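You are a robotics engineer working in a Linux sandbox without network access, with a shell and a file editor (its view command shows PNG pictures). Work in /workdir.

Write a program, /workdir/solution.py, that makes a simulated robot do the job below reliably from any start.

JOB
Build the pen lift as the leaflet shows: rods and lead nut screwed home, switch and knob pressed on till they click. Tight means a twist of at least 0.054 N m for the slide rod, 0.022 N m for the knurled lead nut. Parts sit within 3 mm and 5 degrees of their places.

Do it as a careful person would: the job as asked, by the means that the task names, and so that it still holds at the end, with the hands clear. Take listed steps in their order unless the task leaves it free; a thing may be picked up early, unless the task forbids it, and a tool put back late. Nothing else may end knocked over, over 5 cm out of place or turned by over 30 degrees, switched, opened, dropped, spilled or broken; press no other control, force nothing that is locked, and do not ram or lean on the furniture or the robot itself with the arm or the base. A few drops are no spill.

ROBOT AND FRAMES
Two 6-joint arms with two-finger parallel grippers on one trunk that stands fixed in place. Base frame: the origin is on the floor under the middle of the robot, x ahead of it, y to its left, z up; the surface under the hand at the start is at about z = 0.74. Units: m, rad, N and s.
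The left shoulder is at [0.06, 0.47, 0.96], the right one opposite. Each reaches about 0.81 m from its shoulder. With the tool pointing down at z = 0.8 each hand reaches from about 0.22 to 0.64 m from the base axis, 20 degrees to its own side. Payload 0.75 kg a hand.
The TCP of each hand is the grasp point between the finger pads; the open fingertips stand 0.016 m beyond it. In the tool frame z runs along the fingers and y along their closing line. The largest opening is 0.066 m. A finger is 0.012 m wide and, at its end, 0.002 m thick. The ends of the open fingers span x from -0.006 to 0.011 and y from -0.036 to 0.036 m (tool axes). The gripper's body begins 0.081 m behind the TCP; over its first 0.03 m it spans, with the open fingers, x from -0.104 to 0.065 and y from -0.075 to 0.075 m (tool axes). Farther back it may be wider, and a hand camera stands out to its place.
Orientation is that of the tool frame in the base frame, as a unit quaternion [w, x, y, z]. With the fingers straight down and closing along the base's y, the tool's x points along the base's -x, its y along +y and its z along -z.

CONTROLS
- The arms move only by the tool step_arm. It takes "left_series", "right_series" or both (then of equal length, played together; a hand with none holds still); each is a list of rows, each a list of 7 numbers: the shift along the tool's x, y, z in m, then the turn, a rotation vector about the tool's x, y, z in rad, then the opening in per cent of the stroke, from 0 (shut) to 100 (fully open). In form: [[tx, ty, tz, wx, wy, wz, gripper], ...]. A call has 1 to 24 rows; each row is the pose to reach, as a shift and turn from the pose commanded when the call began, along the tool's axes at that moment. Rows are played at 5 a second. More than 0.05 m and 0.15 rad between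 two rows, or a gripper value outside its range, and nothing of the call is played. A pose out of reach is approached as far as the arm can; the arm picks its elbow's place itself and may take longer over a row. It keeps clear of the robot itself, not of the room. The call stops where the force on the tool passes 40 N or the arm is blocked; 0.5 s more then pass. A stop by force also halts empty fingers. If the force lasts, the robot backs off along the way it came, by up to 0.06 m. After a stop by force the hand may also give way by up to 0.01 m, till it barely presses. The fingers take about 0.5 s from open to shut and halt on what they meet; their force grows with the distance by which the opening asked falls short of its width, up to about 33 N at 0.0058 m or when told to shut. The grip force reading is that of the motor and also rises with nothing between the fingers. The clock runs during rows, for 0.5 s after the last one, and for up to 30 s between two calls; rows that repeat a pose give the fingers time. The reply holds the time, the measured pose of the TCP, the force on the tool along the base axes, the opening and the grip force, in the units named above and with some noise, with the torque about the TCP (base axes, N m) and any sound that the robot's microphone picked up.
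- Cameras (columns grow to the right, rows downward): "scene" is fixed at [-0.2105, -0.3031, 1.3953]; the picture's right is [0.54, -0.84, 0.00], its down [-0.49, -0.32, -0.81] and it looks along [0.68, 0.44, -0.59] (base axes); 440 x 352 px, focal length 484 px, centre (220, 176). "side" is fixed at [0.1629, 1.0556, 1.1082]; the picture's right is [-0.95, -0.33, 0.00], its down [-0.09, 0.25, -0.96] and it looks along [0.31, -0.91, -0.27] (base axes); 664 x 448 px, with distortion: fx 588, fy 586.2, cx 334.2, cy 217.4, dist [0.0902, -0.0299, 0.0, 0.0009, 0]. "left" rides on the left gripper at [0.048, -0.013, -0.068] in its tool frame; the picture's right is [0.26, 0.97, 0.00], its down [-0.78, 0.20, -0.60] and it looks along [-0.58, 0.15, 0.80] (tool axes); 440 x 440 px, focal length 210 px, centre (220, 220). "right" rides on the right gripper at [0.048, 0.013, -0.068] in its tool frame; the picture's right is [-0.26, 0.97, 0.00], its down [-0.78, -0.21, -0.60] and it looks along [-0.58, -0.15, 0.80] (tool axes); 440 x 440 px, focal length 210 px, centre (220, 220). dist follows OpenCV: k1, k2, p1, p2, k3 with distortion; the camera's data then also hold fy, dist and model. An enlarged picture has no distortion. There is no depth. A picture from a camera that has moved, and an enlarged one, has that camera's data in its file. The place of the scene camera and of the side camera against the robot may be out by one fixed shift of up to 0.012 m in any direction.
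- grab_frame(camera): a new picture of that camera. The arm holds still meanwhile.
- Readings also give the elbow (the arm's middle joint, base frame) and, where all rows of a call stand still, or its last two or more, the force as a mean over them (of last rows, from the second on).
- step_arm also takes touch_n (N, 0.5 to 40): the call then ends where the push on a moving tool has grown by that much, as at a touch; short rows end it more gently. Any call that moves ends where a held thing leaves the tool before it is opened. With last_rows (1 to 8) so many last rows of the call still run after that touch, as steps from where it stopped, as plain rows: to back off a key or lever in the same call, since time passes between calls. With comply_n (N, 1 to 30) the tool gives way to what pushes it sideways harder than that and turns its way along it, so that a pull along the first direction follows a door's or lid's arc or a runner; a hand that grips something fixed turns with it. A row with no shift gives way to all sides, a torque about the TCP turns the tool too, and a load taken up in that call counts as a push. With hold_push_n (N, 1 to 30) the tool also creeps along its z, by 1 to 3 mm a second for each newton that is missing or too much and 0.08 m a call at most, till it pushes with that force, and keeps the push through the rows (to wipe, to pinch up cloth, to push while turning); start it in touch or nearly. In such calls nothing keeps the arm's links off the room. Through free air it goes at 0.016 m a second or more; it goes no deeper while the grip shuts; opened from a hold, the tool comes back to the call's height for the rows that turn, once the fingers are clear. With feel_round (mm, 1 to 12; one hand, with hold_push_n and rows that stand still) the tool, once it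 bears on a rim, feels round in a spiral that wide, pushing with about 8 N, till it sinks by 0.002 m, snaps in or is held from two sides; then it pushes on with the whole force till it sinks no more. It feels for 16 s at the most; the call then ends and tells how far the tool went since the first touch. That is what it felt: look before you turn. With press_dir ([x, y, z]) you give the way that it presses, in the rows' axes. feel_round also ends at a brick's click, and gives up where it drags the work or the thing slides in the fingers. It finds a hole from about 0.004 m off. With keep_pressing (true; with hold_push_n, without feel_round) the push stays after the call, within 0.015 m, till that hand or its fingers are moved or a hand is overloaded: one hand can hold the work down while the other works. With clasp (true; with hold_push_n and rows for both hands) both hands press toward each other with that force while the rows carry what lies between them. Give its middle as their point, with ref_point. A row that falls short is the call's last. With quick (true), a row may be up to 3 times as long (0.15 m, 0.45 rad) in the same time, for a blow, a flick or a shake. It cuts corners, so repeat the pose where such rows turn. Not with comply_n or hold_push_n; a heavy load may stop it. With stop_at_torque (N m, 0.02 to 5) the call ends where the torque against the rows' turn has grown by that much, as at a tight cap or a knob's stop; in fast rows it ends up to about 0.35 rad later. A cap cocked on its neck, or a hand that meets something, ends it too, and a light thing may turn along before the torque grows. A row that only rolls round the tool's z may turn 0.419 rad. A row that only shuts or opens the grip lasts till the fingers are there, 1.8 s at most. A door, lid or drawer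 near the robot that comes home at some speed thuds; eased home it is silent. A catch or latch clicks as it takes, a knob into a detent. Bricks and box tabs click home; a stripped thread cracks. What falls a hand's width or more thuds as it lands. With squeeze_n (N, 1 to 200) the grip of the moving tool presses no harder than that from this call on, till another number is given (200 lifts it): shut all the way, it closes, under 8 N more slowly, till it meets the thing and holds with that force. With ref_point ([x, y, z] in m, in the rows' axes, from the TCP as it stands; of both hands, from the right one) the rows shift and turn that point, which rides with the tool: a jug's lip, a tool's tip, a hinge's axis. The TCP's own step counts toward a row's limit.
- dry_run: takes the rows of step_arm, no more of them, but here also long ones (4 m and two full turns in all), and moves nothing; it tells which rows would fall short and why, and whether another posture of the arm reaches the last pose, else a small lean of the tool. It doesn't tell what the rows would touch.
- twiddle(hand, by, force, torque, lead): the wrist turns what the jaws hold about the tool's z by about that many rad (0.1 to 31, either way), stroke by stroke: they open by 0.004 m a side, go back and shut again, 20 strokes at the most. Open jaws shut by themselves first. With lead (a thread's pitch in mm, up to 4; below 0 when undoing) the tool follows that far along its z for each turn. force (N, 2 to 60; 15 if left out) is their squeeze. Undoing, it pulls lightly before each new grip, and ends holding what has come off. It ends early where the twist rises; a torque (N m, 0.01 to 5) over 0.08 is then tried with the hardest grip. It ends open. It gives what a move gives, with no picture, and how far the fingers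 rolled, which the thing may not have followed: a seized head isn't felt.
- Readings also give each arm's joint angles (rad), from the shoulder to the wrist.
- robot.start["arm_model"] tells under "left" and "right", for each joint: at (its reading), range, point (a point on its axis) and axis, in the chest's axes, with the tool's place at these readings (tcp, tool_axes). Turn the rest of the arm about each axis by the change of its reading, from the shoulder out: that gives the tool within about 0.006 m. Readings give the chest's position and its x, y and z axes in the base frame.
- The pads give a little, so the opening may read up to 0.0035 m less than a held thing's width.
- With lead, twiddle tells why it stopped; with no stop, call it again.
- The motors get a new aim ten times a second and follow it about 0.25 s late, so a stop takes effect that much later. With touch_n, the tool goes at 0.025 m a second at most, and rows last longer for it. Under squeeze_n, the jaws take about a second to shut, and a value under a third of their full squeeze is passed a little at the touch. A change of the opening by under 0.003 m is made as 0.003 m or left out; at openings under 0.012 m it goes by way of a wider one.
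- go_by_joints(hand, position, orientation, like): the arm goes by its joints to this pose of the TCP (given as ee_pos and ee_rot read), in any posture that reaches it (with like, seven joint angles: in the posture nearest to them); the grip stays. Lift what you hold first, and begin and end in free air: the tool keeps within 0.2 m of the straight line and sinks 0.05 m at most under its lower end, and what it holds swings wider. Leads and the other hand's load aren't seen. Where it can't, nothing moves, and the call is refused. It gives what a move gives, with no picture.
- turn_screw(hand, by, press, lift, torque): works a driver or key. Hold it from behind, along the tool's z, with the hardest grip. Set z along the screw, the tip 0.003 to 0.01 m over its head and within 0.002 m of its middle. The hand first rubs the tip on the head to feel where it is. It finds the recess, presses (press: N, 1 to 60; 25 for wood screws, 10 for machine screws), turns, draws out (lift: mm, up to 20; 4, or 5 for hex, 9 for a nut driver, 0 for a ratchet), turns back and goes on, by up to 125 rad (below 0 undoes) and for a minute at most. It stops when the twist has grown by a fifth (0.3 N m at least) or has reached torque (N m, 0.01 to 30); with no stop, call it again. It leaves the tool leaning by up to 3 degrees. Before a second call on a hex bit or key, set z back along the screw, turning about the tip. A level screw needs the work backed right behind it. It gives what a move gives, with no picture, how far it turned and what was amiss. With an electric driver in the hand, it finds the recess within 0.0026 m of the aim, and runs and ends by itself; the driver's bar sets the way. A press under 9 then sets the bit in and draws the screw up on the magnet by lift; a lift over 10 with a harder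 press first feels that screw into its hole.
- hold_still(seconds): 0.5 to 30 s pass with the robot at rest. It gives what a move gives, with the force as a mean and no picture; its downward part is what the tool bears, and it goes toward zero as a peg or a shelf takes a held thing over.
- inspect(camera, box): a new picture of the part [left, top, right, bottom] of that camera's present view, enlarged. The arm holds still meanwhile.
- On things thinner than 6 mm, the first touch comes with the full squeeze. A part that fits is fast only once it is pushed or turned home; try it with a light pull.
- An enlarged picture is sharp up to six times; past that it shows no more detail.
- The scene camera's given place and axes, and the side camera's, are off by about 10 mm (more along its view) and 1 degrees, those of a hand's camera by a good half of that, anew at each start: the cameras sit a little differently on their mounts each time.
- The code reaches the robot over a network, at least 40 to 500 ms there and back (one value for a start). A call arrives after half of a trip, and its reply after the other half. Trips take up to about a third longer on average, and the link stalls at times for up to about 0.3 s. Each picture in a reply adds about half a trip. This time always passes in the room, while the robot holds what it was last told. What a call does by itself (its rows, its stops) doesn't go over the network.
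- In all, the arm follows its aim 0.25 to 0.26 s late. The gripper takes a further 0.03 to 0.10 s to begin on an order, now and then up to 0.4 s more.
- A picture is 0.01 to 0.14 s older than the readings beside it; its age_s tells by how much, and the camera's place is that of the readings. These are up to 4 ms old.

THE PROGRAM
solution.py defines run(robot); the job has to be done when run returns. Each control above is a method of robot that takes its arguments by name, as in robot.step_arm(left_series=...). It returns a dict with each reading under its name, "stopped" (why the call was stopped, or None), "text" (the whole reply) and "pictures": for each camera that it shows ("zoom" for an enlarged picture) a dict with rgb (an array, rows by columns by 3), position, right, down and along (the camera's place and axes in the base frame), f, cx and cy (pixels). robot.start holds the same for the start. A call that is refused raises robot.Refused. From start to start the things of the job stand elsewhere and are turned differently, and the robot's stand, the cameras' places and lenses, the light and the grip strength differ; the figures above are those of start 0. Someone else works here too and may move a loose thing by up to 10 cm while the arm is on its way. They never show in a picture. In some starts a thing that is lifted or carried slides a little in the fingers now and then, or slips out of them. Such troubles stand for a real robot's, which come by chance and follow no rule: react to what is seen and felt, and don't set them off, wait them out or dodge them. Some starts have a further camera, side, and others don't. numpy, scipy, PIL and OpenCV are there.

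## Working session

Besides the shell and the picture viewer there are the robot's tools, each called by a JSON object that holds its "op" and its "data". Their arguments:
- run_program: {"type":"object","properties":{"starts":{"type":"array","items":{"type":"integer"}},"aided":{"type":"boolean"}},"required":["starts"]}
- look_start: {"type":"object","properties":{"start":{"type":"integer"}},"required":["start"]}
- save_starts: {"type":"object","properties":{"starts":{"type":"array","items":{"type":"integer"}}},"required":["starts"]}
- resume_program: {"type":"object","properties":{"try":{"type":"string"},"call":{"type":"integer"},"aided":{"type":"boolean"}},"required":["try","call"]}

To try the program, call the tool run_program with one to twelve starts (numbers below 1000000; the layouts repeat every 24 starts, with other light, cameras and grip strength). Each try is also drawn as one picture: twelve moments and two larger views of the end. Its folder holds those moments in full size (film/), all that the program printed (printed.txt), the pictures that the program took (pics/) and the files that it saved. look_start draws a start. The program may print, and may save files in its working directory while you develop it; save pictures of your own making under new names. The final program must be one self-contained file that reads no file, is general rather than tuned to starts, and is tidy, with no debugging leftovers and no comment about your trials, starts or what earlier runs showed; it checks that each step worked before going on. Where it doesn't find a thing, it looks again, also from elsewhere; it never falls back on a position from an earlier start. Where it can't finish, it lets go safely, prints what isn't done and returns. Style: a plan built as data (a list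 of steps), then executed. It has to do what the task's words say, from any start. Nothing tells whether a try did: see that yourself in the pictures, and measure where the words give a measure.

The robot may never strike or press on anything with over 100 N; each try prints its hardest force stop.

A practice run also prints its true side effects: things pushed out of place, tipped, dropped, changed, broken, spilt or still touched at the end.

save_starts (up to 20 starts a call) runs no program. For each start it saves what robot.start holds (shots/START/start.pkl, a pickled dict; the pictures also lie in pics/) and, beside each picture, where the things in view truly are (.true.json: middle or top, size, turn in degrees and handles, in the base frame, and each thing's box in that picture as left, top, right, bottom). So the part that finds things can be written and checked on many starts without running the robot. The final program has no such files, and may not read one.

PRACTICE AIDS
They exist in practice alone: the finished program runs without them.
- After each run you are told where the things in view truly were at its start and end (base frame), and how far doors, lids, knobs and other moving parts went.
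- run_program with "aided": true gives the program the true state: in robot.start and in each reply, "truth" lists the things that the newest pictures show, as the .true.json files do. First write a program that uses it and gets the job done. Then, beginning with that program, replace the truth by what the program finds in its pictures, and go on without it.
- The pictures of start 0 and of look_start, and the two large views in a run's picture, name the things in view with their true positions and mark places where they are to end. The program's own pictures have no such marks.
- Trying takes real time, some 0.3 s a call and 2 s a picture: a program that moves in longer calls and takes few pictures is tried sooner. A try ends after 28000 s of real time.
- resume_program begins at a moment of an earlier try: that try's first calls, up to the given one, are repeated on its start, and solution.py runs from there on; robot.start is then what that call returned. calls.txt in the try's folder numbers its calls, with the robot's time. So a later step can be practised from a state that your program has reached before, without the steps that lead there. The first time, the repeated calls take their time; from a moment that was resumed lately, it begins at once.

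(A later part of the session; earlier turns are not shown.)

```bash
cd /workdir && cat src/d_arm.py src/e_parts.py src/f_survey.py
```

```text
# ---------------------------------------------------------------- one arm

class Trouble(Exception):
    """A move or a check did not go as it should; `thing` is a part whose place is now in doubt."""

    def __init__(self, what, thing=None):
        super().__init__(what)
        self.thing = thing


class GivingUp(Exception):
    """Trying again would not help."""


def picture_pose(picture):
    return frame(picture["position"], nearest_rotation(np.array([picture[k] for k in ("right", "down", "along")]).T))


class Arm:
    """An arm with its hand camera. Poses are true ones: the joint readings plus calibrated offsets."""
    # How far a joint rests from its aim (sag) and lags behind it (slack), in rad; the shoulder's grow with its load.
    SAG = np.array([0.0, 3.0, 7.0, 0.0, 1.0, 0.0]) * 1e-3
    SLACK = np.array([2.8, 8.5, 8.5, 3.2, 4.0, 3.0]) * 1e-3
    LOAD_SAG, LOAD_SLACK = np.eye(6)[1] * 3.0e-3, np.eye(6)[1] * 1.85e-3
    STIFFNESS = np.array([180.0, 180.0, 240.0, 65.0, 65.0, 65.0])

    def __init__(self, robot, hand):
        self.robot, self.hand = robot, hand
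        self.kin = Kinematics(robot.start, hand)
        self.offsets = np.zeros(6)
        self.bias = np.zeros((2, 6))
        self.opening, self.clicked, self.mat = STROKE, False, None
        self.take(robot.start)
        self.aim, self.aim_known = self.q, False
        picture = robot.start["pictures"][hand]
        self.given_mount, self.pictures = inv(self.reading) @ picture_pose(picture), 1
        self.mount, self.mount_support = fit_camera_mount(picture, self.given_mount, self.width)
        self.whole, self.whole_width = View(picture, self.mount), None
        self.load, self.push = None, 0.0

    def take(self, reply):
        w, x, y, z = reply[self.hand + "_ee_rot"]
        self.reply = reply
        self.clicked |= any(sound in str(reply.get("heard")) for sound in ("snap", "click"))
        self.reading = frame(reply[self.hand + "_ee_pos"], Rotation.from_quat([x, y, z, w]).as_matrix())
        self.width = reply[self.hand + "_gripper_width"]
        q = self.kin.inverse(self.reading)
        self.q = np.array(reply[self.hand + "_joint angles"])[self.kin.JOINTS] if q is None else q

    def pose_at(self, q):
        return self.kin.forward(q + self.offsets)

    @property
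    def pose(self):
        return self.pose_at(self.q)

    def joints_for(self, pose, stretch=0.985):
        """Joint readings at which the tool truly has this pose, or None if the arm can't hold it well."""
        q = self.kin.inverse(pose, stretch)
        if q is None or q[4] < 0.2 or abs(q[3]) > 2.0:
            return None
        q, margin = q - self.offsets, 0.025 + min(2 * (1 - stretch), 0.05)
        return q if np.all(q > self.kin.low + margin) and np.all(q < self.kin.high - margin) else None

    def reach(self, pose):
        q = self.joints_for(pose, 0.997)
        if q is None:
            raise Trouble(f"the {self.hand} arm can't reach there")
        return q

    def lag(self, q, direction):
        """Reading minus aim for joints that last moved in this direction (-1 to 1 each)."""
        T, points, _ = self.kin.chain(q)
        levers = (np.array([points[2], points[3], points[3] + 0.09 * T[:3, 2]]) - points[0])
        load = 9.81 * np.dot([0.75, 0.35, 0.8], levers @ heading(self.kin.side * q[0]))
        learnt = (self.bias[0] * (1 - direction) + self.bias[1] * (1 + direction)) / 2
        return self.SAG + self.LOAD_SAG * load - direction * (self.SLACK + self.LOAD_SLACK * load) + learnt

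    def aim_for(self, q, direction, push):
        """The motors' aim that holds these readings while the tool presses down with `push` newtons."""
        down = push - (self.load.kind.weight if self.load else 0.0)
        return q - self.lag(q, direction) - down * self.kin.jacobian(q)[2] / self.STIFFNESS

    def restate_aim(self):
        """Tells the motors an absolute aim again; needed in free air at the start and after a stop."""
        aim = self.q - self.lag(self.q, 0)
        T = self.kin.forward(aim)
        x, y, z, w = Rotation.from_matrix(T[:3, :3]).as_quat().tolist()
        self.take(self.robot.go_by_joints(hand=self.hand, position=T[:3, 3].tolist(), orientation=[w, x, y, z],
                                          like=np.insert(aim, 2, 0).tolist()))
        self.aim, self.aim_known = aim, True

    def play(self, aims, **options):
        """Sends the motors through these aims; between distant ones they speed up and slow down gently."""
        rows, most = [self.aim], 0.41 if options.get("quick") else 0.14
        for aim in aims:
            for count in range(1, 200):
                pace = np.minimum(np.minimum(np.arange(count) + 1, count - np.arange(count)) / 3, 1)
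                if np.abs(aim - rows[-1])[:3].max() > 0.22 * pace.sum():
                    continue
                between = rows[-1] + np.outer(np.r_[0, np.cumsum(pace)] / pace.sum(), aim - rows[-1])
                poses = [self.kin.forward(q) for q in between]
                steps = [inv(a) @ b for a, b in zip(poses, poses[1:])]
                if all(norm(T[:3, 3]) < 0.042 and np.trace(T) > 2 + 2 * np.cos(most) for T in steps):
                    break
            rows += list(between[1:])
        for first in range(1, len(rows), 24):
            back = inv(self.kin.forward(self.aim))
            steps = [back @ self.kin.forward(aim) for aim in rows[first:first + 24]]
            series = [[*T[:3, 3].tolist(), *turn_vector(T[:3, :3]).tolist(), 100 * self.opening / STROKE]
                      for T in steps]
            self.take(self.robot.step_arm(**{self.hand + "_series": series}, **options))
            self.aim = rows[first + len(steps) - 1]
            halt = self.reply["stopped"] or next((why for key, why in self.reply.items() if "out of reach" in key), None)
            if halt:
                self.aim, self.aim_known, self.push = self.q - self.lag(self.q, 0), False, 0.0
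                raise Trouble(f"the {self.hand} arm was stopped: {halt}")

    def follow(self, path, learn=True, push=0.0, **options):
        """Moves through joint readings, taking up the joints' slack first and easing into the last one."""
        path = [self.q, *path]
        last = path[-1] - path[-2]
        directions = [np.clip((b - a) / 0.0008, -1, 1) for a, b in zip(path, path[1:])]
        under_way = min(push, self.push)
        aims = [self.aim_for(self.q, 0, force) for force in np.arange(self.push - 4, under_way, -4)]
        aims += [self.aim_for(self.q, 0.85 * directions[0], under_way)]
        aims += [self.aim_for(q, d, under_way) for q, d in zip(path[1:], directions)]
        size = max(np.abs(last).max(), 1e-6)
        aims[-1:] = [aims[-1] - last * min(share, most / size) for share, most in ((0.4, 0.03), (0.1, 0.006), (0, 0))]
        aims += [self.aim_for(path[-1], directions[-1], force)
                 for force in np.linspace(under_way, push, 1 + int(np.ceil((push - under_way) / 1.5)))[1:]]
        self.push = push
        self.play(aims, **options)
        if learn:
            miss = np.clip(self.q - path[-1], -0.008, 0.008)
            self.bias += 0.12 * miss * np.abs(directions[-1]) + 0.25 * miss * np.clip(
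                [-directions[-1], directions[-1]], 0, 1)

    def line_to(self, pose, step=12 * MM):
        here = self.pose
        n = int(max(norm(pose[:3, 3] - here[:3, 3]) / step,
                    norm(turn_vector(pose[:3, :3] @ here[:3, :3].T)) / 0.12)) + 1
        return [self.reach(blend(here, pose, (i + 1) / n)) for i in range(n)]

    def glide(self, pose, learn=True, step=12 * MM, push=0.0):
        self.follow(self.line_to(pose, step), learn, push)

    def settle(self, pose, point=PADS, within=0.5 * MM, tries=6):
        """Moves to a pose and corrects until the given point of the tool is where it belongs.

        Joints that stick jump over small corrections; then the hand backs off and comes in again.
        """
        def miss():
            return apply(pose, point) - apply(self.pose, point)

        def check(limit):
            if norm(miss() * [1, 1, 0.5]) > limit:
                self.bias = bias
                raise Trouble(f"the {self.hand} hand is held up by something")

        bias, back = self.bias.copy(), blend(pose, self.pose, 12 * MM / max(norm(miss()), 12 * MM))
        self.glide(pose)
        first = miss()
        for _ in range(tries):
            check(10 * MM)
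            if norm(miss() * [1, 1, 0.5]) > within:
                skew = norm(turn_vector(pose[:3, :3] @ self.pose[:3, :3].T))
                self.glide(pose if skew > 0.015 else shifted(self.pose, miss()))
        if norm(miss()) > 2.3 * within and norm((back - pose)[:3, 3]) > 5 * MM:
            log("back off", first / MM, miss() / MM)  #D
            self.bias = bias
            self.glide(back, False)
            self.glide(shifted(pose, first), False)
            log("came in", miss() / MM)  #D
        check(4 * MM)

    def press_until_click(self, pose, most):
        """Bears down harder and harder at a pose, up to `most` newtons, and eases off again."""
        q = self.reach(pose)
        downward = -np.clip(self.kin.jacobian(q)[2] / 0.1, -1, 1)
        try:
            while not self.clicked and self.push < most:
                forces = np.linspace(self.push, min(self.push + 3, most), 4)
                self.push = forces[-1]
                self.play([self.aim_for(q, downward, force) for force in forces])
                log("pressed", self.push, (self.pose - pose)[:3, 3] / MM, self.reply["left_ft_force"])  #D
        except Trouble:
            fail()  #D
            self.restate_aim()
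        self.follow([self.q], False)

    def grip(self, opening, **options):
        self.opening = float(np.clip(opening, 0, STROKE))
        self.play([self.aim] * 3, **options)

    def look(self, point=None, radius=None):
        """A picture from the hand camera: the whole view, or enlarged round a point."""
        if point is None:
            return self.view_of(self.robot.grab_frame(camera=self.hand)["pictures"][self.hand])
        return self.look_at(point[None], radius)

    def lens(self, pose=None):
        """The camera's whole view as it would be at a tool pose."""
        if self.whole_width != self.width:
            self.whole.pose, self.whole_width = self.mount, self.width
            self.whole.free = free_of_fingers(self.whole, self.width)
        return self.whole.seen_from((self.pose if pose is None else pose) @ self.mount)

    def look_at(self, points, margin):
        lens = self.lens()
        uv = np.vstack([lens.project(points + side * margin * unit(np.cross(points - lens.pose[:3, 3], axis)))
                        for axis in lens.pose[:3, :2].T for side in (-1, 1)])
        uv = np.clip(uv, 0, lens.size)
        return self.look_in((uv.min(0) + uv.max(0)) / 2, np.ptp(uv, axis=0).max())

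    def look_in(self, centre, side):
        full = self.whole.size.min()
        side = int(np.clip(side, full / 6 + 1, full - 2))
        left, top = np.clip(np.asarray(centre) - side / 2, 0, full - side).astype(int).tolist()
        return self.view_of(self.robot.inspect(camera=self.hand,
                                               box=[left, top, left + side, top + side])["pictures"]["zoom"])

    def view_of(self, picture):
        given = picture_pose(picture)
        self.pictures += 1
        self.given_mount = blend(self.given_mount, inv(self.reading) @ given, 1 / self.pictures)
        q = self.kin.inverse(given @ inv(self.given_mount))
        self.q = self.q if q is None else q
        view = View(picture, self.mount)
        view.free = free_of_fingers(view, self.width)
        view.arm, view.q, view.pose = self, self.q, self.pose @ self.mount
        return view


# ---------------------------------------------------------------- the things of the job (sizes in mm)

BOARD_TOP = 9 * MM
ROD_X, ROD_Y = 52.0, 10.0
SEAT_X, PEN_Y = 26.3, -42.0
HOLDERS = {"slide rod": [(70.5, 76), (5, 76)], "pen": [(72, 12)]}


def board_shape():
    return Shape(6.0).block(-109.8, 109.8, -109.8, 109.8, 0, 9, corner=2)


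def holder_board_shape():
    shape = board_shape()
    for at in HOLDERS["slide rod"]:
        shape.drum(11.35, 9, 44.4, at).ring(7, 44.4, at)
    for at in HOLDERS["pen"]:
        shape.drum(12, 9, 51.5, at).ring(7.6, 51.5, at)
    return shape.drum(4.5, 9, 17, (-75, 8)).drum(4.5, 9, 17, (-15, 8))


def peg_board_shape():
    shape = board_shape().solid(-75, -67, -82, -42, 9, 15.5).solid(-5, 3, -82, -42, 9, 15.5)
    for x, y, top in ((-78, 77, 16), (-20, 77, 16), (36, 77, 13), (-78, 20, 13), (-20, 20, 13), (36, 20, 14),
                      (76, -62, 13)):
        shape.drum(4.7, 9, top, (x, y), rims=())
    return shape


def leaflet_shape():
    return Shape(8.0).oblong(-210, 210, 0, 300, 0).solid(-212, 212, -2, 302, -60, 0)


def trunk_shape():
    return Shape(100.0).solid(-200, 195, -650, 650, 0, 842).drum(122, 0, 915, (60, 470)).drum(122, 0, 915, (60, -470))


def base_shape():
    shape = Shape(3.0).oblong(-84.7, 84.7, -54.7, 54.7, 13.8, 2).oblong(-85, 85, -55, 55, 0, 2)
    shape.solid(-84.8, 84.8, -54.8, 54.8, 0, 13.8)
    for x in (-ROD_X, ROD_X):
        shape.drum(10.6, 13.8, 30, (x, ROD_Y)).ring(4.7, 30, (x, ROD_Y))
    shape.block(-25.6, 25.6, ROD_Y - 25.6, ROD_Y + 25.6, 13.8, 21.4, 1)
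    return shape.oblong(-21.5, 21.5, ROD_Y - 21.5, ROD_Y + 21.5, 21.4, 1)


def motor_shape():
    shape = Shape().oblong(-21, 21, -21, 21, 0, 4).oblong(-21, 21, -21, 21, 38, 4)
    shape.solid(-21, 21, -17, 17, 0, 38).solid(-17, 17, -21, 21, 0, 38)
    for x, y in ((1, 1), (1, -1), (-1, 1), (-1, -1)):
        shape.line([21 * x, 17 * y, 38], [17 * x, 21 * y, 38]).ring(1.6, 38, (15.6 * x, 15.6 * y), 8)
        shape.line([21 * x, 17 * y, 0], [21 * x, 17 * y, 38]).line([17 * x, 21 * y, 0], [17 * x, 21 * y, 38])
    return shape.drum(11, 38, 40, rims=(1,)).drum(4, 40, 104, rims=(1,)).drum(3, 104, 153.3, rims=(1,)).ring(2.2, 154)


def rod_shape():
    shape = Shape().drum(3, 0, 8, rims=(0,)).drum(4.97, 8, 112)
    return shape.drum(3.4, 112, 121.3, rims=(1,)).ring(1.9, 123)


def pen_shape():
    shape = Shape().drum(1, 0, 12, rims=()).drum(5.5, 12, 62, rims=(0,))
    return shape.drum(7.9, 62, 68).drum(5.5, 68, 106.6, rims=(1,)).ring(4.1, 108)


def carriage_shape():
    shape = Shape(2.5).block(-70, 70, -15, 15, 0, 16, 2).solid(-11.9, 11.9, -55.9, -14, 0, 16.2)
    for z in (0, 16.2):
        shape.line([-10, -55.9, z], [10, -55.9, z])
        for x in (-11.9, 11.9):
            shape.line([x, -54, z], [x, -16, z])
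    shape.ring(9.85, 16, (-ROD_X, 0)).ring(9.85, 16, (ROD_X, 0)).ring(4.7, 16).ring(5.8, 16.2, (0, PEN_Y))
    shape.solid(SEAT_X - 7.5, SEAT_X + 7.5, -12.2, 12.2, 16, 19.1)
    return shape.oblong(SEAT_X - 7.7, SEAT_X + 7.7, -12.4, 12.4, 19.3)


def bridge_shape():
    shape = Shape(2.5).block(-65, 65, -13.9, 13.9, 0, 12, 2).ring(9.9, 12, least=60).ring(4, 0)
    for z in (0, 12):
        shape.ring(3.8, z, (-ROD_X, 0)).ring(3.8, z, (ROD_X, 0))
    return shape


def switch_shape():
    shape = Shape(1.2).block(-6, 6, -9.9, 9.9, 0, 14.9, 0.5).drum(2.2, 14.9, 18.4)
    for x, y in ((1, 1), (1, -1), (-1, 1), (-1, -1)):
        shape.line([6 * x, 9.9 * y, 0], [6 * x, 9.9 * y, 14.9])
    return shape


def tube(r, height, bore, *rings, rims=(0, 1)):
    """A tube with further rings, each given by its radius and its distance from either end."""
    shape = Shape(1.2, bore).drum(r, 0, height, rims=rims)
    for ring, z in rings:
        shape.ring(ring, z).ring(ring, height - z)
    return shape


def nut_shape():
    shape = Shape(1.2, 4.1).drum(10.9, 0, 11).drum(6.5, 11, 16, rims=(0,))
    return shape.ring(6.25, 16).ring(4.5, 16).ring(4.5, 0)


def knob_shape():
    shape = Shape(1.2).drum(13.75, 0, 12).drum(13, 12, 14.8, rims=(1,))
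    return shape.drum(11.8, 14.8, 16, rims=(1,)).ring(3.6, 0)


class Kind:
    """A kind of part. It looks the same `folds` times a turn (0: round), and also upside down if it `flips`.

    Its `colours` are those of the faces that look up; a bearing's ends have a `seal` of another colour.
    Each pinch is the point between the fingertips, the heading of the closing line, the width there and a cost.
    """

    def __init__(self, name, shape, colours, pinches, folds=0, flips=False, weight=0.2, middle=None, seal=None):
        self.name, self.shape, self.folds, self.flips, self.weight = name, shape, folds, flips, weight
        self.colours, self.seal = colours.split(), seal
        self.pinches = [(np.array(point) * MM, heading(a), width * MM, cost) for point, a, width, cost in pinches]
        self.middle = shape.bounds.mean(0) if middle is None else np.array(middle) * MM
        self.radius = norm(np.ptp(shape.bounds, axis=0)) / 2
        self.span = np.abs(shape.bounds - self.middle).min(0).max()
        self.height = float(shape.bounds[1, 2])


def all_round(width, *heights):
    """Pinches from every side; those at the first height are preferred."""
    return [((0, 0, z), a, width, 3 * (z != heights[0])) for z in heights for a in np.arange(12) * np.pi / 12]


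def crosswise(point, x_width, y_width):
    return [(point, 0, x_width, 0), (point, np.pi / 2, y_width, 0)]


def along_bar(width, z, places):
    return [((x, 0, z), np.pi / 2, width, max(abs(x) - 25, 0) / 10) for x in places]


BASE = Kind("base", base_shape(), "grey dark", crosswise((0, ROD_Y, 16), 51.2, 51.2), folds=1, weight=2.0)
MOTOR = Kind("motor", motor_shape(), "grey dark", all_round(8, 82) + crosswise((0, 0, 22), 42, 42), folds=1,
             weight=2.0, middle=(0, 0, 19))
ROD = Kind("slide rod", rod_shape(), "grey dark", all_round(10, 94, 106, 72, 42, 16))
SLEEVE = Kind("stop sleeve", tube(9, 34, 5.3, (5.9, 0)), "grey", all_round(18, 20), flips=True)
CARRIAGE = Kind("carriage", carriage_shape(), "orange", along_bar(30, 6, (-22, 22)), folds=1, middle=(0, -7, 8))
BUSH = Kind("linear bearing", tube(9.5, 29, 0, (9.2, 0), (7.95, 0), (9.5, 3.8), rims=()), "grey",
            all_round(19, 18), flips=True, seal="dark")
NUT = Kind("lead nut", nut_shape(), "brass", all_round(21.8, 6))
SWITCH = Kind("switch", switch_shape(), "blue red", crosswise((0, 0, 7), 12, 19.8)[::-1], folds=2)
BUMPER = Kind("bumper", tube(11, 10, 5.3, (6.5, 0), (5.3, 1.2)), "dark", all_round(22, 4), flips=True)
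BRIDGE = Kind("bridge", bridge_shape(), "orange", along_bar(27.8, 4, (0, -15, 15, -35, 35)), folds=2)
BEARING = Kind("red bearing", tube(9.5, 8, 3.2, (8.03, 0), (5.32, 0), (3.85, 0)), "grey", all_round(19, 3),
               flips=True, seal="red")
KNOB = Kind("knob", knob_shape(), "dark", all_round(27.5, 5))
PEN = Kind("pen", pen_shape(), "green", all_round(11, 90, 101, 77, 48, 20))
WEIGHT = Kind("weight", tube(12.5, 15, 5.8, (6.5, 0)), "orange", all_round(25, 5), flips=True)


# ---------------------------------------------------------------- calibration on the boards

def upright(x, y, z, yaw):
    return frame([x, y, z], turn(EZ * yaw))


def yaw_of(pose):
    return float(np.arctan2(pose[1, 0], pose[0, 0]))


def table_grid(cell, z):
    x, y = np.meshgrid(np.arange(0.16, 0.86, cell), np.arange(-0.6, 0.86, cell), indexing="ij")
    return np.stack([x, y, np.full_like(x, z)], -1)


def votes(views, images, points):
    """The mean of one image per view at these points; the sharper a view is there, the more it counts."""
    total, count = 0.0, 0.02
    for view, image in zip(views, images):
        uv, rays = view.project(points), points - view.pose[:3, 3]
        distance = np.linalg.norm(rays, axis=-1)
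        weight = (view.shows(uv) & (rays[..., 2] < -0.5 * distance)) * np.minimum(view.f * MM / distance, 1) ** 2
        total, count = total + weight * view.sample(uv, image)[..., 0], count + weight
    return (total / count).astype(np.float32)


def wooden(view):
    r, g, b = np.moveaxis(view.smooth + 3, -1, 0)
    return ((r > g) & (r < 1.55 * g) & (b < 0.92 * g) & (b > 0.42 * g) & (g > 45)).astype(np.float32)


def find_boards(views, z):
    """Rough poses of the two wooden boards, the left one first."""
    cell = 8 * MM
    points = table_grid(cell, z + BOARD_TOP)
    wood = votes(views, [wooden(view) for view in views], points)
    around = (np.indices((45, 45)).transpose(1, 2, 0) - 22) * cell
    yaws, scores = np.radians(np.arange(-135, -45, 3)), []
    for yaw in yaws:
        out = np.abs(around @ turn(EZ * yaw)[:2, :2]).max(2)
        inside, rim = out < 0.11, (out > 0.11) & (out < 0.135)
        scores.append(cv2.filter2D(wood, -1, (inside / inside.sum() - rim / rim.sum()).astype(np.float32)))
    best, boards = np.max(scores, 0) * (np.abs(points[..., 1] - 0.15) < 0.55), []
    for _ in range(2):
        at = np.unravel_index(best.argmax(), best.shape)
        boards.append(upright(*points[at][:2], z, yaws[np.argmax(scores, 0)[at]]))
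        best[np.linalg.norm(points - points[at], axis=2) < 0.2] = 0
    return sorted(boards, key=lambda pose: -pose[1, 3])


def rough_sightings(views, shape, poses):
    """Fits of the boards' outlines to the wood-coloured areas, for arms that are not calibrated yet."""
    sightings = []
    for view in views:
        wood = cv2.GaussianBlur(cv2.medianBlur(wooden(view), 5) * 100, (0, 0), 1.0)
        plain = view.seen_from(view.pose)
        plain.rgb = np.dstack([wood] * 3)
        edges = EdgeMap(plain, 0.33, 0.2 * view.f)
        for index, pose in enumerate(poses):
            turned = [pose @ frame(R=turn(EZ * yaw)) for yaw in (-0.06, 0, 0.06)]
            start = max((edges.slide(shape, guess) for guess in turned), key=lambda found: found[0])[1]
            fit = Fit([plain], shape, pose, spread(30, 3), start, 8 * MM)
            if fit.count > 50 and fit.support > 0.35:
                sightings.append((view, index, fit))
    return sightings


def fine_sightings(views, shapes, poses, error):
    """Fits of the landmarks' edges, which lie up to `error` mm from where they are expected."""
    fits = [(view, index, Fit([view], shape, pose, spread(error, error / 6), reach=error * MM))
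            for view in views for index, (shape, pose) in enumerate(zip(shapes, poses))]
    return [found for found in fits if found[2].count > 40 and found[2].support > 0.4]


def calibrate(arms, sightings, poses, looseness=1.0):
    """Joint offsets, table height and landmark poses that make all sightings of the landmarks agree."""
    rows = []
    for view, index, fit in sightings:
        values, vectors = np.linalg.eigh(fit.weight(spread(0.7, 0.12)) / looseness ** 2)
        rows.append((view, index, inv(view.pose) @ fit.pose, apply(inv(fit.pose), fit.pivot),
                     (vectors * np.sqrt(np.maximum(values, 0))).T))

    def unpack(x):
        mounts = [nudged(arm.mount, np.r_[0, 0, 0, tip, 0], PADS) for arm, tip in zip(arms, x[12:16].reshape(2, 2))]
        return x[:12].reshape(2, 6), mounts, [upright(a, b, x[16], yaw) for a, b, yaw in x[17:].reshape(-1, 3)]

    def misses(x):
        offsets, mounts, marks = unpack(x)
        out = []
        for view, index, in_camera, pivot, weight in rows:
            a = arms.index(view.arm)
            seen = view.arm.kin.forward(view.q + offsets[a]) @ mounts[a] @ in_camera
            skew = seen[:3, :3] @ marks[index][:3, :3].T
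            out.append(weight @ np.r_[apply(seen, pivot) - apply(marks[index], pivot),
                                      (skew - skew.T)[[2, 0, 1], [1, 2, 0]] / 2])
        return np.array(out)

    x = np.r_[arms[0].offsets, arms[1].offsets, np.zeros(4), poses[0][2, 3],
              np.ravel([[*T[:2, 3], yaw_of(T)] for T in poses])]
    expected = np.r_[np.zeros(16), TABLE, x[17:]]
    doubt = np.r_[np.full(12, 0.05), np.full(4, 0.004), 0.002, np.full(len(x) - 17, 0.1)]
    for _ in range(12):
        miss = misses(x)
        slopes = np.stack([(misses(x + 1e-5 * e) - miss) / 1e-5 for e in np.eye(len(x))], -1)
        step = np.zeros(len(x))
        for _ in range(8):
            size = np.linalg.norm(miss + slopes @ step, axis=1, keepdims=True)
            trust = 1 / np.sqrt(1 + (size / max(2.5, np.median(size))) ** 2)
            step = -np.linalg.lstsq(np.vstack([(trust[..., None] * slopes).reshape(-1, len(x)), np.diag(1 / doubt)]),
                                    np.r_[(trust * miss).ravel(), (x - expected) / doubt], rcond=None)[0]
        x = x + step
        if np.abs(step).max() < 3e-4:
            break
    (arms[0].offsets, arms[1].offsets), (arms[0].mount, arms[1].mount), marks = unpack(x)
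    return marks, float(np.median(size))
```

```bash
cd /workdir && cat src/g_bench.py src/h_plan.py
```

```text
# ---------------------------------------------------------------- what stands where, and free ways between it

class Thing:
    """A part: loose on the table, in a hand (`hold`, tool frame) or fitted (`seat`, the base's frame)."""

    def __init__(self, kind, pose):
        self.kind, self.pose = kind, pose
        self.hold = self.first_hold = self.seat = self.width = None
        self.moved = self.is_fast = False
        self.turns = self.attempts = self.troubles = 0

    @property
    def middle(self):
        return apply(self.pose, self.kind.middle)

    def distance(self, point):
        return self.kind.shape.distance(apply(inv(self.pose), point[None]))[0]

    def covers(self, other):
        above = apply(inv(self.pose), apply(other.pose, other.kind.shape.skin) + EZ * 6 * MM)
        is_higher = self.middle[2] + 0.1 * self.kind.radius > other.middle[2] + 0.1 * other.kind.radius
        return is_higher and self.kind.shape.distance(above).min() < -1.5 * MM


def balls_at(pose, balls):
    return np.c_[apply(pose, balls[:, :3]), balls[:, 3] if balls.shape[1] > 3 else np.zeros(len(balls))]


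def arm_balls(arm, q, width, thin=1):
    """Balls that cover the hand and the forearm."""
    T, points, _ = arm.kin.chain(q + arm.offsets)
    forearm = np.c_[np.linspace(points[2], points[3], 7), np.full(7, 0.05)]
    return np.vstack([balls_at(T, hand_cloud(round(width / MM))[::-thin]), forearm])


class Bench:
    CELL = 5 * MM
    TRUNK = trunk_shape(), np.eye(4)

    def __init__(self):
        self.level = TABLE
        self.bare = None
        self.fixtures, self.planned, self.emptied, self.fallen = [], [], [], []
        self.things = []
        self.base = None

    def move_base(self, pose):
        self.base.pose = pose
        for thing in self.fitted():
            thing.pose = pose @ thing.seat

    def fitted(self, kind=None):
        return [t for t in self.things if t.seat is not None and kind in (None, t.kind)]

    def loose(self, kind=None):
        return [t for t in self.things if t.seat is None and t.hold is None and kind in (None, t.kind)]

    def assembly(self, steps=None):
        """The shape of the base with the parts that are on it, or with those of these steps."""
        shape = Shape()
        for part in self.fitted() if steps is None else [self.base, *steps]:
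            shape.join(part.kind.shape, part.seat[:3, 3])
        return shape

    @contextmanager
    def as_planned(self):
        """Counts the finished pen lift among the obstacles for a while."""
        fixtures, self.fixtures = self.fixtures, self.fixtures[:3] + self.planned
        try:
            yield
        finally:
            self.fixtures = fixtures

    def lacks(self, kind):
        return sum(t.kind is kind for t in self.things) < max(1, sum(step.kind is kind for step in PLAN))

    def holders(self, kind):
        places = [[x * MM, y * MM, BOARD_TOP] for x, y in HOLDERS.get(kind.name, [])]
        return apply(self.fixtures[0][1], np.reshape(places, (-1, 3)))

    def filled_holders(self, kind):
        return [place for place in self.holders(kind) if all(norm(place - other) > 0.025 for other in self.emptied)]

    def solids(self, *skip):
        return self.fixtures + [(t.kind.shape, t.pose) for t in self.things if t.hold is None and t not in skip]

    def gaps(self, balls, *skip, far=0.03, table=True):
        """How far each ball is from the nearest obstacle, up to `far`."""
        gaps = np.minimum(balls[:, 2] - balls[:, 3] - self.level if table else np.full(len(balls), far), far)
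        index = np.flatnonzero(balls[:, 2] < self.level + 0.35)
        points, reach = balls[index, :3], balls[index, 3] + far
        for shape, pose in self.solids(*skip) + [self.TRUNK]:
            low, high = shape.bounds
            middle, half = apply(pose, (low + high) / 2), np.abs(pose[:3, :3]) @ (high - low) / 2
            near = np.flatnonzero(np.abs(points[:, 1] - middle[1]) < half[1] + reach)
            near = near[(np.abs(points[near] - middle) - half).max(1) < reach[near]]
            if len(near):
                distance = shape.distance(apply(inv(pose), points[near])) - reach[near] + far
                gaps[index[near]] = np.minimum(gaps[index[near]], distance)
        return gaps

    def off_boards(self, points):
        """How far points lie beyond the edges of the boards; below zero over one."""
        return np.min([np.abs(apply(inv(pose), points)[..., :2]).max(-1) for _, pose in self.fixtures[:2]], 0) - 0.11

    def levels_near(self, point, radius):
        """The heights at which a part may rest here: on the mat, a board, its pegs or the base plate."""
        off = self.off_boards(point)
        on_base = self.base is not None and self.base.distance(point) < radius
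        return self.level + np.array([0, BOARD_TOP, 14 * MM])[[off > -radius, off < radius, off < 0 or on_base]]

    def cells(self, points):
        """Where points fall on the map of the bare mat."""
        cells = np.round((points - table_grid(self.CELL, 0)[0, 0])[:, :2] / self.CELL)
        return tuple(np.clip(cells, 0, np.array(self.bare.shape) - 1).astype(int).T)

    def is_ground(self, points):
        return np.all(self.bare[self.cells(points)] | (self.off_boards(points) < 0.015))

    def spots(self, *skip):
        """Level places on the mat and the boards, with the free radius round each."""
        grid, found = table_grid(self.CELL, self.level), []
        off = self.off_boards(grid)
        skins = np.vstack([apply(pose, shape.skin) for shape, pose in self.solids(*skip)])
        for free, height in ((self.bare & (off > 0), 0), (off < 0, BOARD_TOP)):
            free[self.cells(skins[skins[:, 2] > self.level + height + 2 * MM])] = False
            radius = (ndimage.distance_transform_edt(free) - 0.5) * self.CELL
            found.append(np.dstack([grid + EZ * height, radius])[::2, ::2].reshape(-1, 4))
        found = np.vstack(found)
        return found[found[:, 3] > 0.015]

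    def room(self, arm, poses, width, *skip):
        """The hand's least clearance over these tool poses; None if the arm can't reach one of them."""
        path = [arm.joints_for(pose) for pose in poses]
        if any(q is None for q in path) or np.ptp(path, axis=0).max() > 2:
            return None
        return self.gaps(np.vstack([arm_balls(arm, q, width) for q in path]), *skip, far=0.015).min()

    def route(self, arm, goal, load=None):
        """Joint readings that lead to a tool pose, over whatever stands in the way."""
        ends = arm.q, arm.joints_for(goal)
        if ends[1] is None:
            raise Trouble(f"the {arm.hand} arm can't reach there")
        best = None
        for height in (0, 0.09, 0.14, 0.19, 0.24, 0.29, 0.34):
            vias = [raised(arm, pose, self.level + height) for pose in (arm.pose, goal)]
            corners = [ends[0], *[q for q in vias if q is not None], ends[1]]
            path = np.vstack([np.linspace(a, b, 2 + int(joint_way(b - a) / 0.015))
                              for a, b in zip(corners, corners[1:])])
            balls = [arm_balls(arm, q, arm.width, 3) for q in path]
            if load:
                balls = [np.vstack([b, balls_at(arm.pose_at(q) @ load.hold, load.kind.shape.skin)])
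                         for b, q in zip(balls, path)]
            gaps = self.gaps(np.vstack(balls)).reshape(len(path), -1).min(1)
            way = np.r_[0, np.cumsum([joint_way(step) for step in np.diff(path, axis=0)])]
            wanted = np.minimum(0.022, np.minimum(gaps[0] + 0.08 * way, gaps[-1] + 0.08 * (way[-1] - way)) - 2 * MM)
            lack = max((wanted - gaps).max(), 0)
            if best is None or lack < best[0] - MM:
                best = lack, gaps.min() - min(gaps[0], gaps[-1], 6 * MM), corners
            if lack < MM:
                break
        if best[1] < -3 * MM:
            raise Trouble(f"the {arm.hand} arm has no free way")
        return [q for via in best[2][1:-1] for q in (via, via)] + [ends[1]]


def joint_way(step):
    """About how far the hand's corners travel when the joints make this step."""
    return norm(step * [0.5, 0.45, 0.35, 0.15, 0.2, 0.08])


def raised(arm, pose, z):
    """Joint readings for a tool pose lifted to a height, and drawn in as far as that takes."""
    if z < pose[2, 3] + 0.01:
        return None
    inward = unit((arm.kin.shoulder - pose[:3, 3]) * [1, 1, 0])
    tries = (arm.joints_for(shifted(pose, EZ * (z - pose[2, 3]) + inward * d), 0.975) for d in np.arange(0, 0.2, 0.01))
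    return next((q for q in tries if q is not None), None)


# ---------------------------------------------------------------- the plan

class Step:
    """One part's way into the pen lift. Heights are those of its underside over the table, in mm.

    It meets the shaft or hole that guides it at the first of the `entries`; the others are further
    heights at which it may catch. `finish` is how it is made fast, `pitch` how far the hand may lean
    (degrees), and `fall` how far it may slide down by itself after the fingers have opened.
    """

    def __init__(self, number, kind, x, y, z, entries, finish="release", pitch=30, fall=0, lead=0, squeeze=35):
        self.number, self.kind, self.finish = number, kind, finish
        self.seat = frame(np.array([x, ROD_Y + y, z]) * MM)
        self.entries = (np.array(entries) - z) * MM
        self.pitch, self.fall, self.lead, self.squeeze = np.radians(pitch), fall * MM, lead * MM, squeeze


THREAD_TURNS = 6
PLAN = [
    Step(2, MOTOR, 0, 0, 14, [21.4]),
    Step(3, ROD, ROD_X, 0, 22, [28.5], "screw", pitch=0, lead=1),
    Step(3, ROD, -ROD_X, 0, 22, [28.5], "screw", pitch=0, lead=1),
    Step(4, SLEEVE, ROD_X, 0, 30, [145, 135], fall=35),
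    Step(4, SLEEVE, -ROD_X, 0, 30, [145, 135], fall=35),
    Step(5, CARRIAGE, 0, 0, 64, [168, 145, 135, 118], fall=20),
    Step(6, BUSH, ROD_X, 0, 68, [145, 135, 80]),
    Step(6, BUSH, -ROD_X, 0, 68, [145, 135, 80]),
    Step(7, NUT, 0, 0, 80, [168, 118, 87.5], "screw", pitch=0, lead=1.25, squeeze=15),
    Step(7, SWITCH, SEAT_X, 0, 80, [83.5], "snap", pitch=10),
    Step(8, BUMPER, ROD_X, 0, 97, [145, 135], fall=5),
    Step(8, BUMPER, -ROD_X, 0, 97, [145, 135], fall=5),
    Step(9, BRIDGE, 0, 0, 135, [168, 145], pitch=20),
    Step(10, BEARING, 0, 0, 142, [168, 147], pitch=20, fall=6),
    Step(11, KNOB, 0, 0, 157.5, [168], "press", pitch=10),
    Step(12, PEN, 0, PEN_Y, 18, [80, 68]),
    Step(13, WEIGHT, 0, PEN_Y, 86, [126], fall=20),
]
```

```bash
cd /workdir && cat src/i_grasp.py
```

```text
# ---------------------------------------------------------------- choosing grasps

PITCHES = np.radians([0] + [side * lean for lean in (10, 20, 30, 37, 43, 47, 51, 56) for side in (1, -1)])
HOVER, DRAG = 35 * MM, 35 * MM
RELAY = 3.0


def tilt_of(pose):
    return float(np.arccos(np.clip(pose[2, 2], -1, 1)))


def end_for_end(kind, pose):
    return pose @ frame(EZ * kind.height, turn(EX * np.pi))


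def plainest(kind, pose):
    """Of the poses that look alike, the one with the top highest and, for a round part, a level y axis."""
    if kind.flips and pose[2, 2] < 0:
        pose = end_for_end(kind, pose)
    if kind.folds == 0:
        pose = pose @ frame(R=turn(EZ * np.arctan2(pose[2, 1], pose[2, 0])))
    return pose


def awkwardness(arm, pose):
    """Grows as the arm gets near its full stretch or the ends of its joints."""
    q = arm.joints_for(pose, 0.997)
    stretch = arm.kin.stretch(pose)
    return max(stretch - 0.94, 0) / 0.04 + max(0.5 - q[4], 0) * 3 + 0.2 * abs(q[3]) + max(abs(q[5]) - 2.6, 0) * 3


def tightness(room):
    return max(8 * MM - room, 0) ** 2 / (4 * MM) ** 2


class Grasp:
    """A way to take a part where it lies: the tool's pose, and the part's pose in the tool frame.

    Fingers that close `askew` (rad) to a part's flat sides swing it round where it lies.
    """

    def __init__(self, arm, thing, pose, pinch, askew, cost):
        self.arm, self.thing, self.pose, self.askew, self.cost = arm, thing, pose, askew, cost
        self.point, self.closing, self.width = pinch
        self.hold = inv(pose) @ thing.pose
        self.opening = None
        self.up = unit(EZ - pose[:3, 1] * pose[2, 1])
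        self.over = apply(thing.pose, thing.kind.shape.skin)[:, 2].max() - apply(pose, PADS)[2]

    @property
    def hover(self):
        return shifted(self.pose, self.up * max(HOVER, self.over + 18 * MM))

    @cached_property
    def held(self):
        return self.squared(self.hold)

    def squared(self, hold):
        """A part's pose in the tool frame once the closing fingers have centred and squared it."""
        point = apply(hold, self.point)
        return nudged(hold, np.r_[-EY * point[1], turn_vector(swing(hold[:3, :3] @ self.closing, EY))], point)

    def swings_clear(self, bench, *skip):
        skin = self.thing.kind.shape.skin
        upper = skin[apply(self.thing.pose, skin)[:, 2] > self.thing.middle[2]]
        swept = np.vstack([balls_at(self.pose @ blend(self.hold, self.held, s), upper) for s in (0.5, 1)])
        return bench.gaps(swept, self.thing, *skip, table=False).min() > 2 * MM

    def is_free(self, bench, *skip):
        """Settles how far the fingers open; False if they have no room."""
        if self.askew and not self.swings_clear(bench, *skip):
            return False
        way = [blend(self.pose, self.hover, s) for s in (0, 0.25, 0.6, 1)]
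        for gap in np.array([8, 5, 3]) * MM + 0.015 * self.askew:
            gap = min(gap, (STROKE - self.width) / 2)
            room = bench.room(self.arm, way, self.width + 2 * gap, *skip)
            if room is None:
                return False
            if room > 0.4 * MM:
                rooms = [bench.room(self.arm, [shifted(self.pose, EZ * 5 * MM)], width, self.thing, *skip)
                         for width in (self.width, self.width + 2 * gap)]
                if None not in rooms and min(rooms) > (2.5 if gap > 4 * MM else 1) * MM:
                    self.opening = self.width + 2 * gap
                    self.cost += tightness(min(*rooms, gap + 2 * MM))
                    return True
        return False


def grasps_at(arm, thing, pinch, askew):
    """The grasps at one pinch of a part that the arm can reach."""
    point, closing, width, extra = pinch
    across = thing.pose[:3, :3] @ closing
    slope, lever = abs(across[2]), norm((apply(thing.pose, point) - thing.middle)[:2])
    if slope > 0.5 or lever * thing.kind.weight > 0.05:
        return
    tips = apply(thing.pose, point) - EZ * 1.5 * MM * np.sin(tilt_of(thing.pose)) ** 2
    is_low = point[2] < 5 * MM or thing.kind is BASE
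    lines = [(turn(EZ * yaw) @ across, 4 * slope + 8 * askew) for yaw in {askew, -askew}]
    if thing.kind.folds and 0.03 < slope < 0.27 and not askew:
        lines.append((unit(across * [1, 1, 0]), 8 * slope))
    for (y, cost), side, pitch in product(lines, (1, -1), PITCHES):
        z = unit(y * y[2] - EZ)
        R = np.c_[side * np.cross(y, z), side * y, z] @ turn(EY * pitch)
        pose = frame(tips - R @ PADS + EZ * 3 * MM * abs(np.sin(pitch)) * is_low, R)
        if arm.joints_for(pose) is not None:
            cost += extra + 2 * abs(pitch) + awkwardness(arm, pose)
            yield Grasp(arm, thing, pose, (point, side * closing, width), askew, cost)


def grasps_of(arm, thing):
    """The grasps of a part that the arm can reach, the easiest first."""
    found = []
    for askew in (0, 0.2, 0.4, 0.6) if thing.kind.folds and thing.kind.weight < 1 else (0,):
        if all(grasp.cost > 8 * askew - 1 for grasp in found):
            found += [grasp for pinch in thing.kind.pinches for grasp in grasps_at(arm, thing, pinch, askew)]
    return sorted(found, key=lambda grasp: grasp.cost)


def lean_of(hold):
    """How far the hand leans when the part in it is upright."""
    return float(np.arccos(np.clip(-hold[2, 2], -1, 1)))


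def way_in(bench, arm, step, hold, width):
    """The best turn of a held part for a step: cost, the part's pose on the base, height of release. Or None."""
    if lean_of(hold) > step.pitch + np.radians(4):
        return None
    best, count = None, step.kind.folds or 16
    for k in range(count):
        seat = step.seat @ frame(R=turn(EZ * 2 * np.pi * k / count))
        home = bench.base.pose @ seat @ inv(hold)
        top = shifted(home, EZ * (step.entries[0] + 12 * MM))
        if arm.joints_for(top) is None:
            continue
        for fall in np.linspace(0, step.fall, 1 + int(np.ceil(step.fall / 0.007))):
            low = shifted(home, EZ * (fall + 3 * MM))
            room = bench.room(arm, [low, blend(low, top, 0.5), top], width + 8 * MM)
            if room is not None and room > 2.5 * MM:
                cost = tightness(room) + awkwardness(arm, top) + fall / 0.02 + 0.3 * abs(seat[0, :3] @ hold[0, :3])
                cost += max(arm.kin.side * arm.joints_for(top)[5] + 2.2, 0) / 2 if step.lead else 0
                if best is None or cost < best[0]:
                    best = cost, seat, fall
                if room > 8 * MM:
                    break
    return best


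def landings(kind, hold):
    """A held part's poses at rest over the origin, upright and lying, as far as the hand can lean."""
    back = -hold[2, :3]
    side = unit(np.cross(hold[1, :3], EZ))
    side = (np.round(side) if kind.folds else side) * np.sign(side @ back)
    turns = [swing(up, EZ) for up in (EZ, side) if up @ back > np.cos(np.radians(72))]
    return [frame(-R @ kind.middle * [1, 1, 0] - EZ * (kind.shape.skin @ R[2]).min(), R) for R in turns]


def resting_places(bench, thing, rest, fitter):
    """Places to set a part down, with a cost that is low where the fitting arm can take it up well."""
    kind = thing.kind
    if kind.name in HOLDERS and rest[2, 2] > 0.9:
        return [(0.0, p) for p in bench.holders(kind) if bench.gaps(np.r_[p + EZ * 0.07, 0][None], thing)[0] > 0.01]
    with bench.as_planned():
        spots = bench.spots(thing)
    radius = np.linalg.norm(apply(rest, kind.shape.skin)[:, :2], axis=1).max()
    spare = spots[:, 3] - (min(0.6 * radius, 0.045) if kind.radius > 0.06 else radius)
    reach = np.linalg.norm(spots[:, :2] - fitter.kin.shoulder[:2], axis=1)
    centre = (bench.planned[0][1] if bench.planned else bench.base.pose)[:2, 3]
    from_base = np.linalg.norm(spots[:, :2] - centre, axis=1)
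    away = np.linalg.norm(spots[:, :3] - thing.middle, axis=1)
    cost = (np.maximum(0.025 - spare, 0) / 0.012 + np.maximum(np.abs(reach - 0.43) - 0.1, 0) ** 2 / 0.04 ** 2
            + np.maximum(0.15 - from_base, 0) / 0.03 + away + np.maximum(0.1 - away, 0) / 0.03
            + np.maximum(0.32 - spots[:, 0], 0) / 0.04)
    return [(cost[i], spots[i, :3]) for i in np.argsort(cost) if spare[i] > 6 * MM and cost[i] < 40]


def is_handy(bench, arms, thing, pose):
    """Whether a part set down like this can be taken up so that it comes nearer to being fitted."""
    lean, arms = (0.05, arms[:1]) if pose[2, 2] > 0.9 else (np.radians(55), arms)
    grasps = [g for arm in arms for g in grasps_of(arm, Thing(thing.kind, pose)) if lean_of(g.held) < lean]
    with bench.as_planned():
        return any(grasp.is_free(bench, thing) for grasp in grasps)


def way_down(bench, arm, thing, hold, width, fitter, thorough=False):
    """The best way to set a held part down: cost and the part's pose there. Or None."""
    ways = (way_to_rest(bench, arm, thing, hold, width, fitter, rest, check)
            for rest in landings(thing.kind, hold) for check in [True] * thorough + [False])
    return next(filter(None, ways), None)


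def way_to_rest(bench, arm, thing, hold, width, fitter, rest, thorough):
    tool = rest @ inv(hold)
    turns = [frame(R=turn(EZ * a)) for a in np.arange(12) * np.pi / 6]
    wrists = np.array([apply(T @ tool, -EZ * arm.kin.hand) for T in turns]) + EZ * HOVER - arm.kin.shoulder
    skin = thing.kind.shape.skin[apply(rest, thing.kind.shape.skin)[:, 2] > 5 * MM]
    best, tried = None, []
    for cost, place in resting_places(bench, thing, rest, fitter):
        if len(tried) > 25 or best and cost > best[0]:
            break
        within = np.linalg.norm(wrists + place, axis=1) < 0.975 * (arm.kin.upper + arm.kin.fore)
        if not within.any() or any(norm(place - other) < 0.015 for other in tried):
            continue
        tried.append(place)
        for index in np.flatnonzero(within):
            pose = shifted(turns[index] @ rest, place)
            if thing.kind is MOTOR and not bench.is_ground(apply(pose, skin)):
                continue
            low = pose @ inv(hold)
            top = shifted(low, EZ * HOVER)
            if arm.joints_for(top) is None or best and cost + awkwardness(arm, top) > best[0]:
                continue
            room = bench.room(arm, [shifted(low, EZ * 7 * MM), top], width + 10 * MM, thing)
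            clear = thing.kind.name in HOLDERS or bench.gaps(balls_at(pose, skin), thing).min() > 4.5 * MM
            if room is not None and room > 4 * MM and clear:
                total = cost + awkwardness(arm, top) + tightness(room)
                if (best is None or total < best[0]) and (not thorough or is_handy(bench, [fitter, arm], thing, pose)):
                    best = total, pose
    return best and (best[0] + RELAY * (1 if rest[2, 2] > 0.9 else 3), best[1])


def working_place(bench, arm):
    """The nearest pose, along a free way, at which the arm can work straight down on all of the base."""
    start, skin = bench.base.pose, BASE.shape.skins[0]
    skin = skin[(np.abs(skin[:, :2]) > [0.08, 0.05]).any(1) & (skin[:, 2] < 0.008)]
    wrists = np.array([[ROD_X, ROD_Y, 150], [-ROD_X, ROD_Y, 150], [0, ROD_Y, 205]]) * MM + EZ * arm.kin.hand
    front = table_grid(bench.CELL, 0)[np.argmax(bench.bare.mean(1) > 0.2), 0, 0]

    def stretch(pose):
        return np.linalg.norm(apply(pose, wrists) - arm.kin.shoulder, axis=1).max() / (arm.kin.upper + arm.kin.fore)

    def cost(pose):
        return 10 * max(stretch(pose) - 0.95, 0) + norm((pose - start)[:3, 3]) + 0.1 * abs(yaw_of(inv(start) @ pose))

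    def gap(pose):
        points = apply(pose, skin)
        clear = bench.gaps(balls_at(pose, skin), *bench.things, table=False).min()
        return min(clear, points[:, 0].min() - front - 0.02)

    if stretch(start) < 0.972:
        return start
    poses = [shifted(start @ frame(R=turn(EZ * yaw)), [x, y, 0]) for x in np.arange(0, -0.2, -0.01)
             for y in np.arange(-2, 6) * 0.01 for yaw in (0, -0.1, 0.1)]
    needed = min(8 * MM, gap(start) - MM)
    return next(pose for pose in sorted(poses, key=cost) if all(gap(blend(start, pose, s)) > needed for s in (1, 0.5)))


def way_out(bench, arms, thing):
    """An arm, and two tool poses between which its shut fingertips drag a part out of a tight spot. Or None."""
    skin = balls_at(shifted(thing.pose, EZ * 3 * MM), thing.kind.shape.skin)
    above = np.vstack([balls_at(frame(EZ * z), skin[::5]) for z in (0.01, 0.05, 0.09, 0.13)])
    points = np.unique([pinch[0] for pinch in thing.kind.pinches], axis=0)
    tops = [next(p for p in point + np.outer(np.arange(200) * MM, EZ) if thing.distance(p) > 0)
            for point in apply(thing.pose, [thing.kind.middle, *points])]

    def gaps(balls, azimuth, length):
        return bench.gaps(balls_at(frame(heading(azimuth) * length), balls), thing, far=0.1, table=False)

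    def merit(azimuth):
        reach = norm((thing.middle + heading(azimuth) * DRAG - arms[0].kin.shoulder)[:2])
        return gaps(above, azimuth, DRAG).mean() - max(reach - 0.6, 0)

    needed = min(gaps(skin, 0, 0).min() - MM, 0)
    for azimuth in sorted(np.arange(24) * np.pi / 12, key=merit, reverse=True)[:18]:
        if min(gaps(skin, azimuth, DRAG * s).min() for s in (0.25, 0.5, 1)) < needed:
            continue
        for lean, top, side, roll, arm in product((0, 0.35, 0.7, 0.95), tops, (0, -0.8, 0.8), range(8), arms):
            R = turn(heading(azimuth + side + np.pi / 2) * lean) @ tool_axes(azimuth + side + roll * np.pi / 4)
            start = frame(top - R @ PADS, R)
            end = shifted(start, heading(azimuth) * DRAG)
            way = [shifted(blend(start, end, s), EZ * z) for s in (0, 0.5, 1) for z in (0, 7 * MM)]
            if all((bench.room(arm, [pose], 0, thing) or 0) > 3 * MM for pose in way + [shifted(end, EZ * HOVER)]):
                return arm, start, end
    return None


def best_grasp(bench, arms, things, step=None, *skip):
    """The grasp that brings one of these parts nearest to being fitted; without a step, to being set aside."""
    best, least = None, np.inf
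    grasps = [grasp for thing in things for arm in arms for grasp in grasps_of(arm, thing)]

    def is_direct(grasp):
        return step is not None and grasp.arm is arms[0] and lean_of(grasp.held) < step.pitch + np.radians(2)

    def at_least(grasp):
        return grasp.cost + RELAY * (0 if is_direct(grasp) else 1 if lean_of(grasp.held) < np.radians(60) else 3)

    ways = {}
    for grasp in sorted(grasps, key=at_least):
        if at_least(grasp) > least - 0.2:
            break
        alike = grasp.held[:3, 2:] if grasp.thing.kind.folds == 0 else grasp.held[:3]
        key = grasp.arm, grasp.thing, (np.round(alike, 2) + 0.0).tobytes()
        if grasp.cost + ways.get(key, 0) > least - 0.2 or not grasp.is_free(bench, *skip):
            continue
        if key not in ways:
            way = (is_direct(grasp) and way_in(bench, grasp.arm, step, grasp.held, grasp.width)
                   or way_down(bench, grasp.arm, grasp.thing, grasp.held, grasp.width, arms[0]))
            ways[key] = way[0] if way else np.inf
        if grasp.cost + ways[key] < least:
            best, least = grasp, grasp.cost + ways[key]
    return best
```

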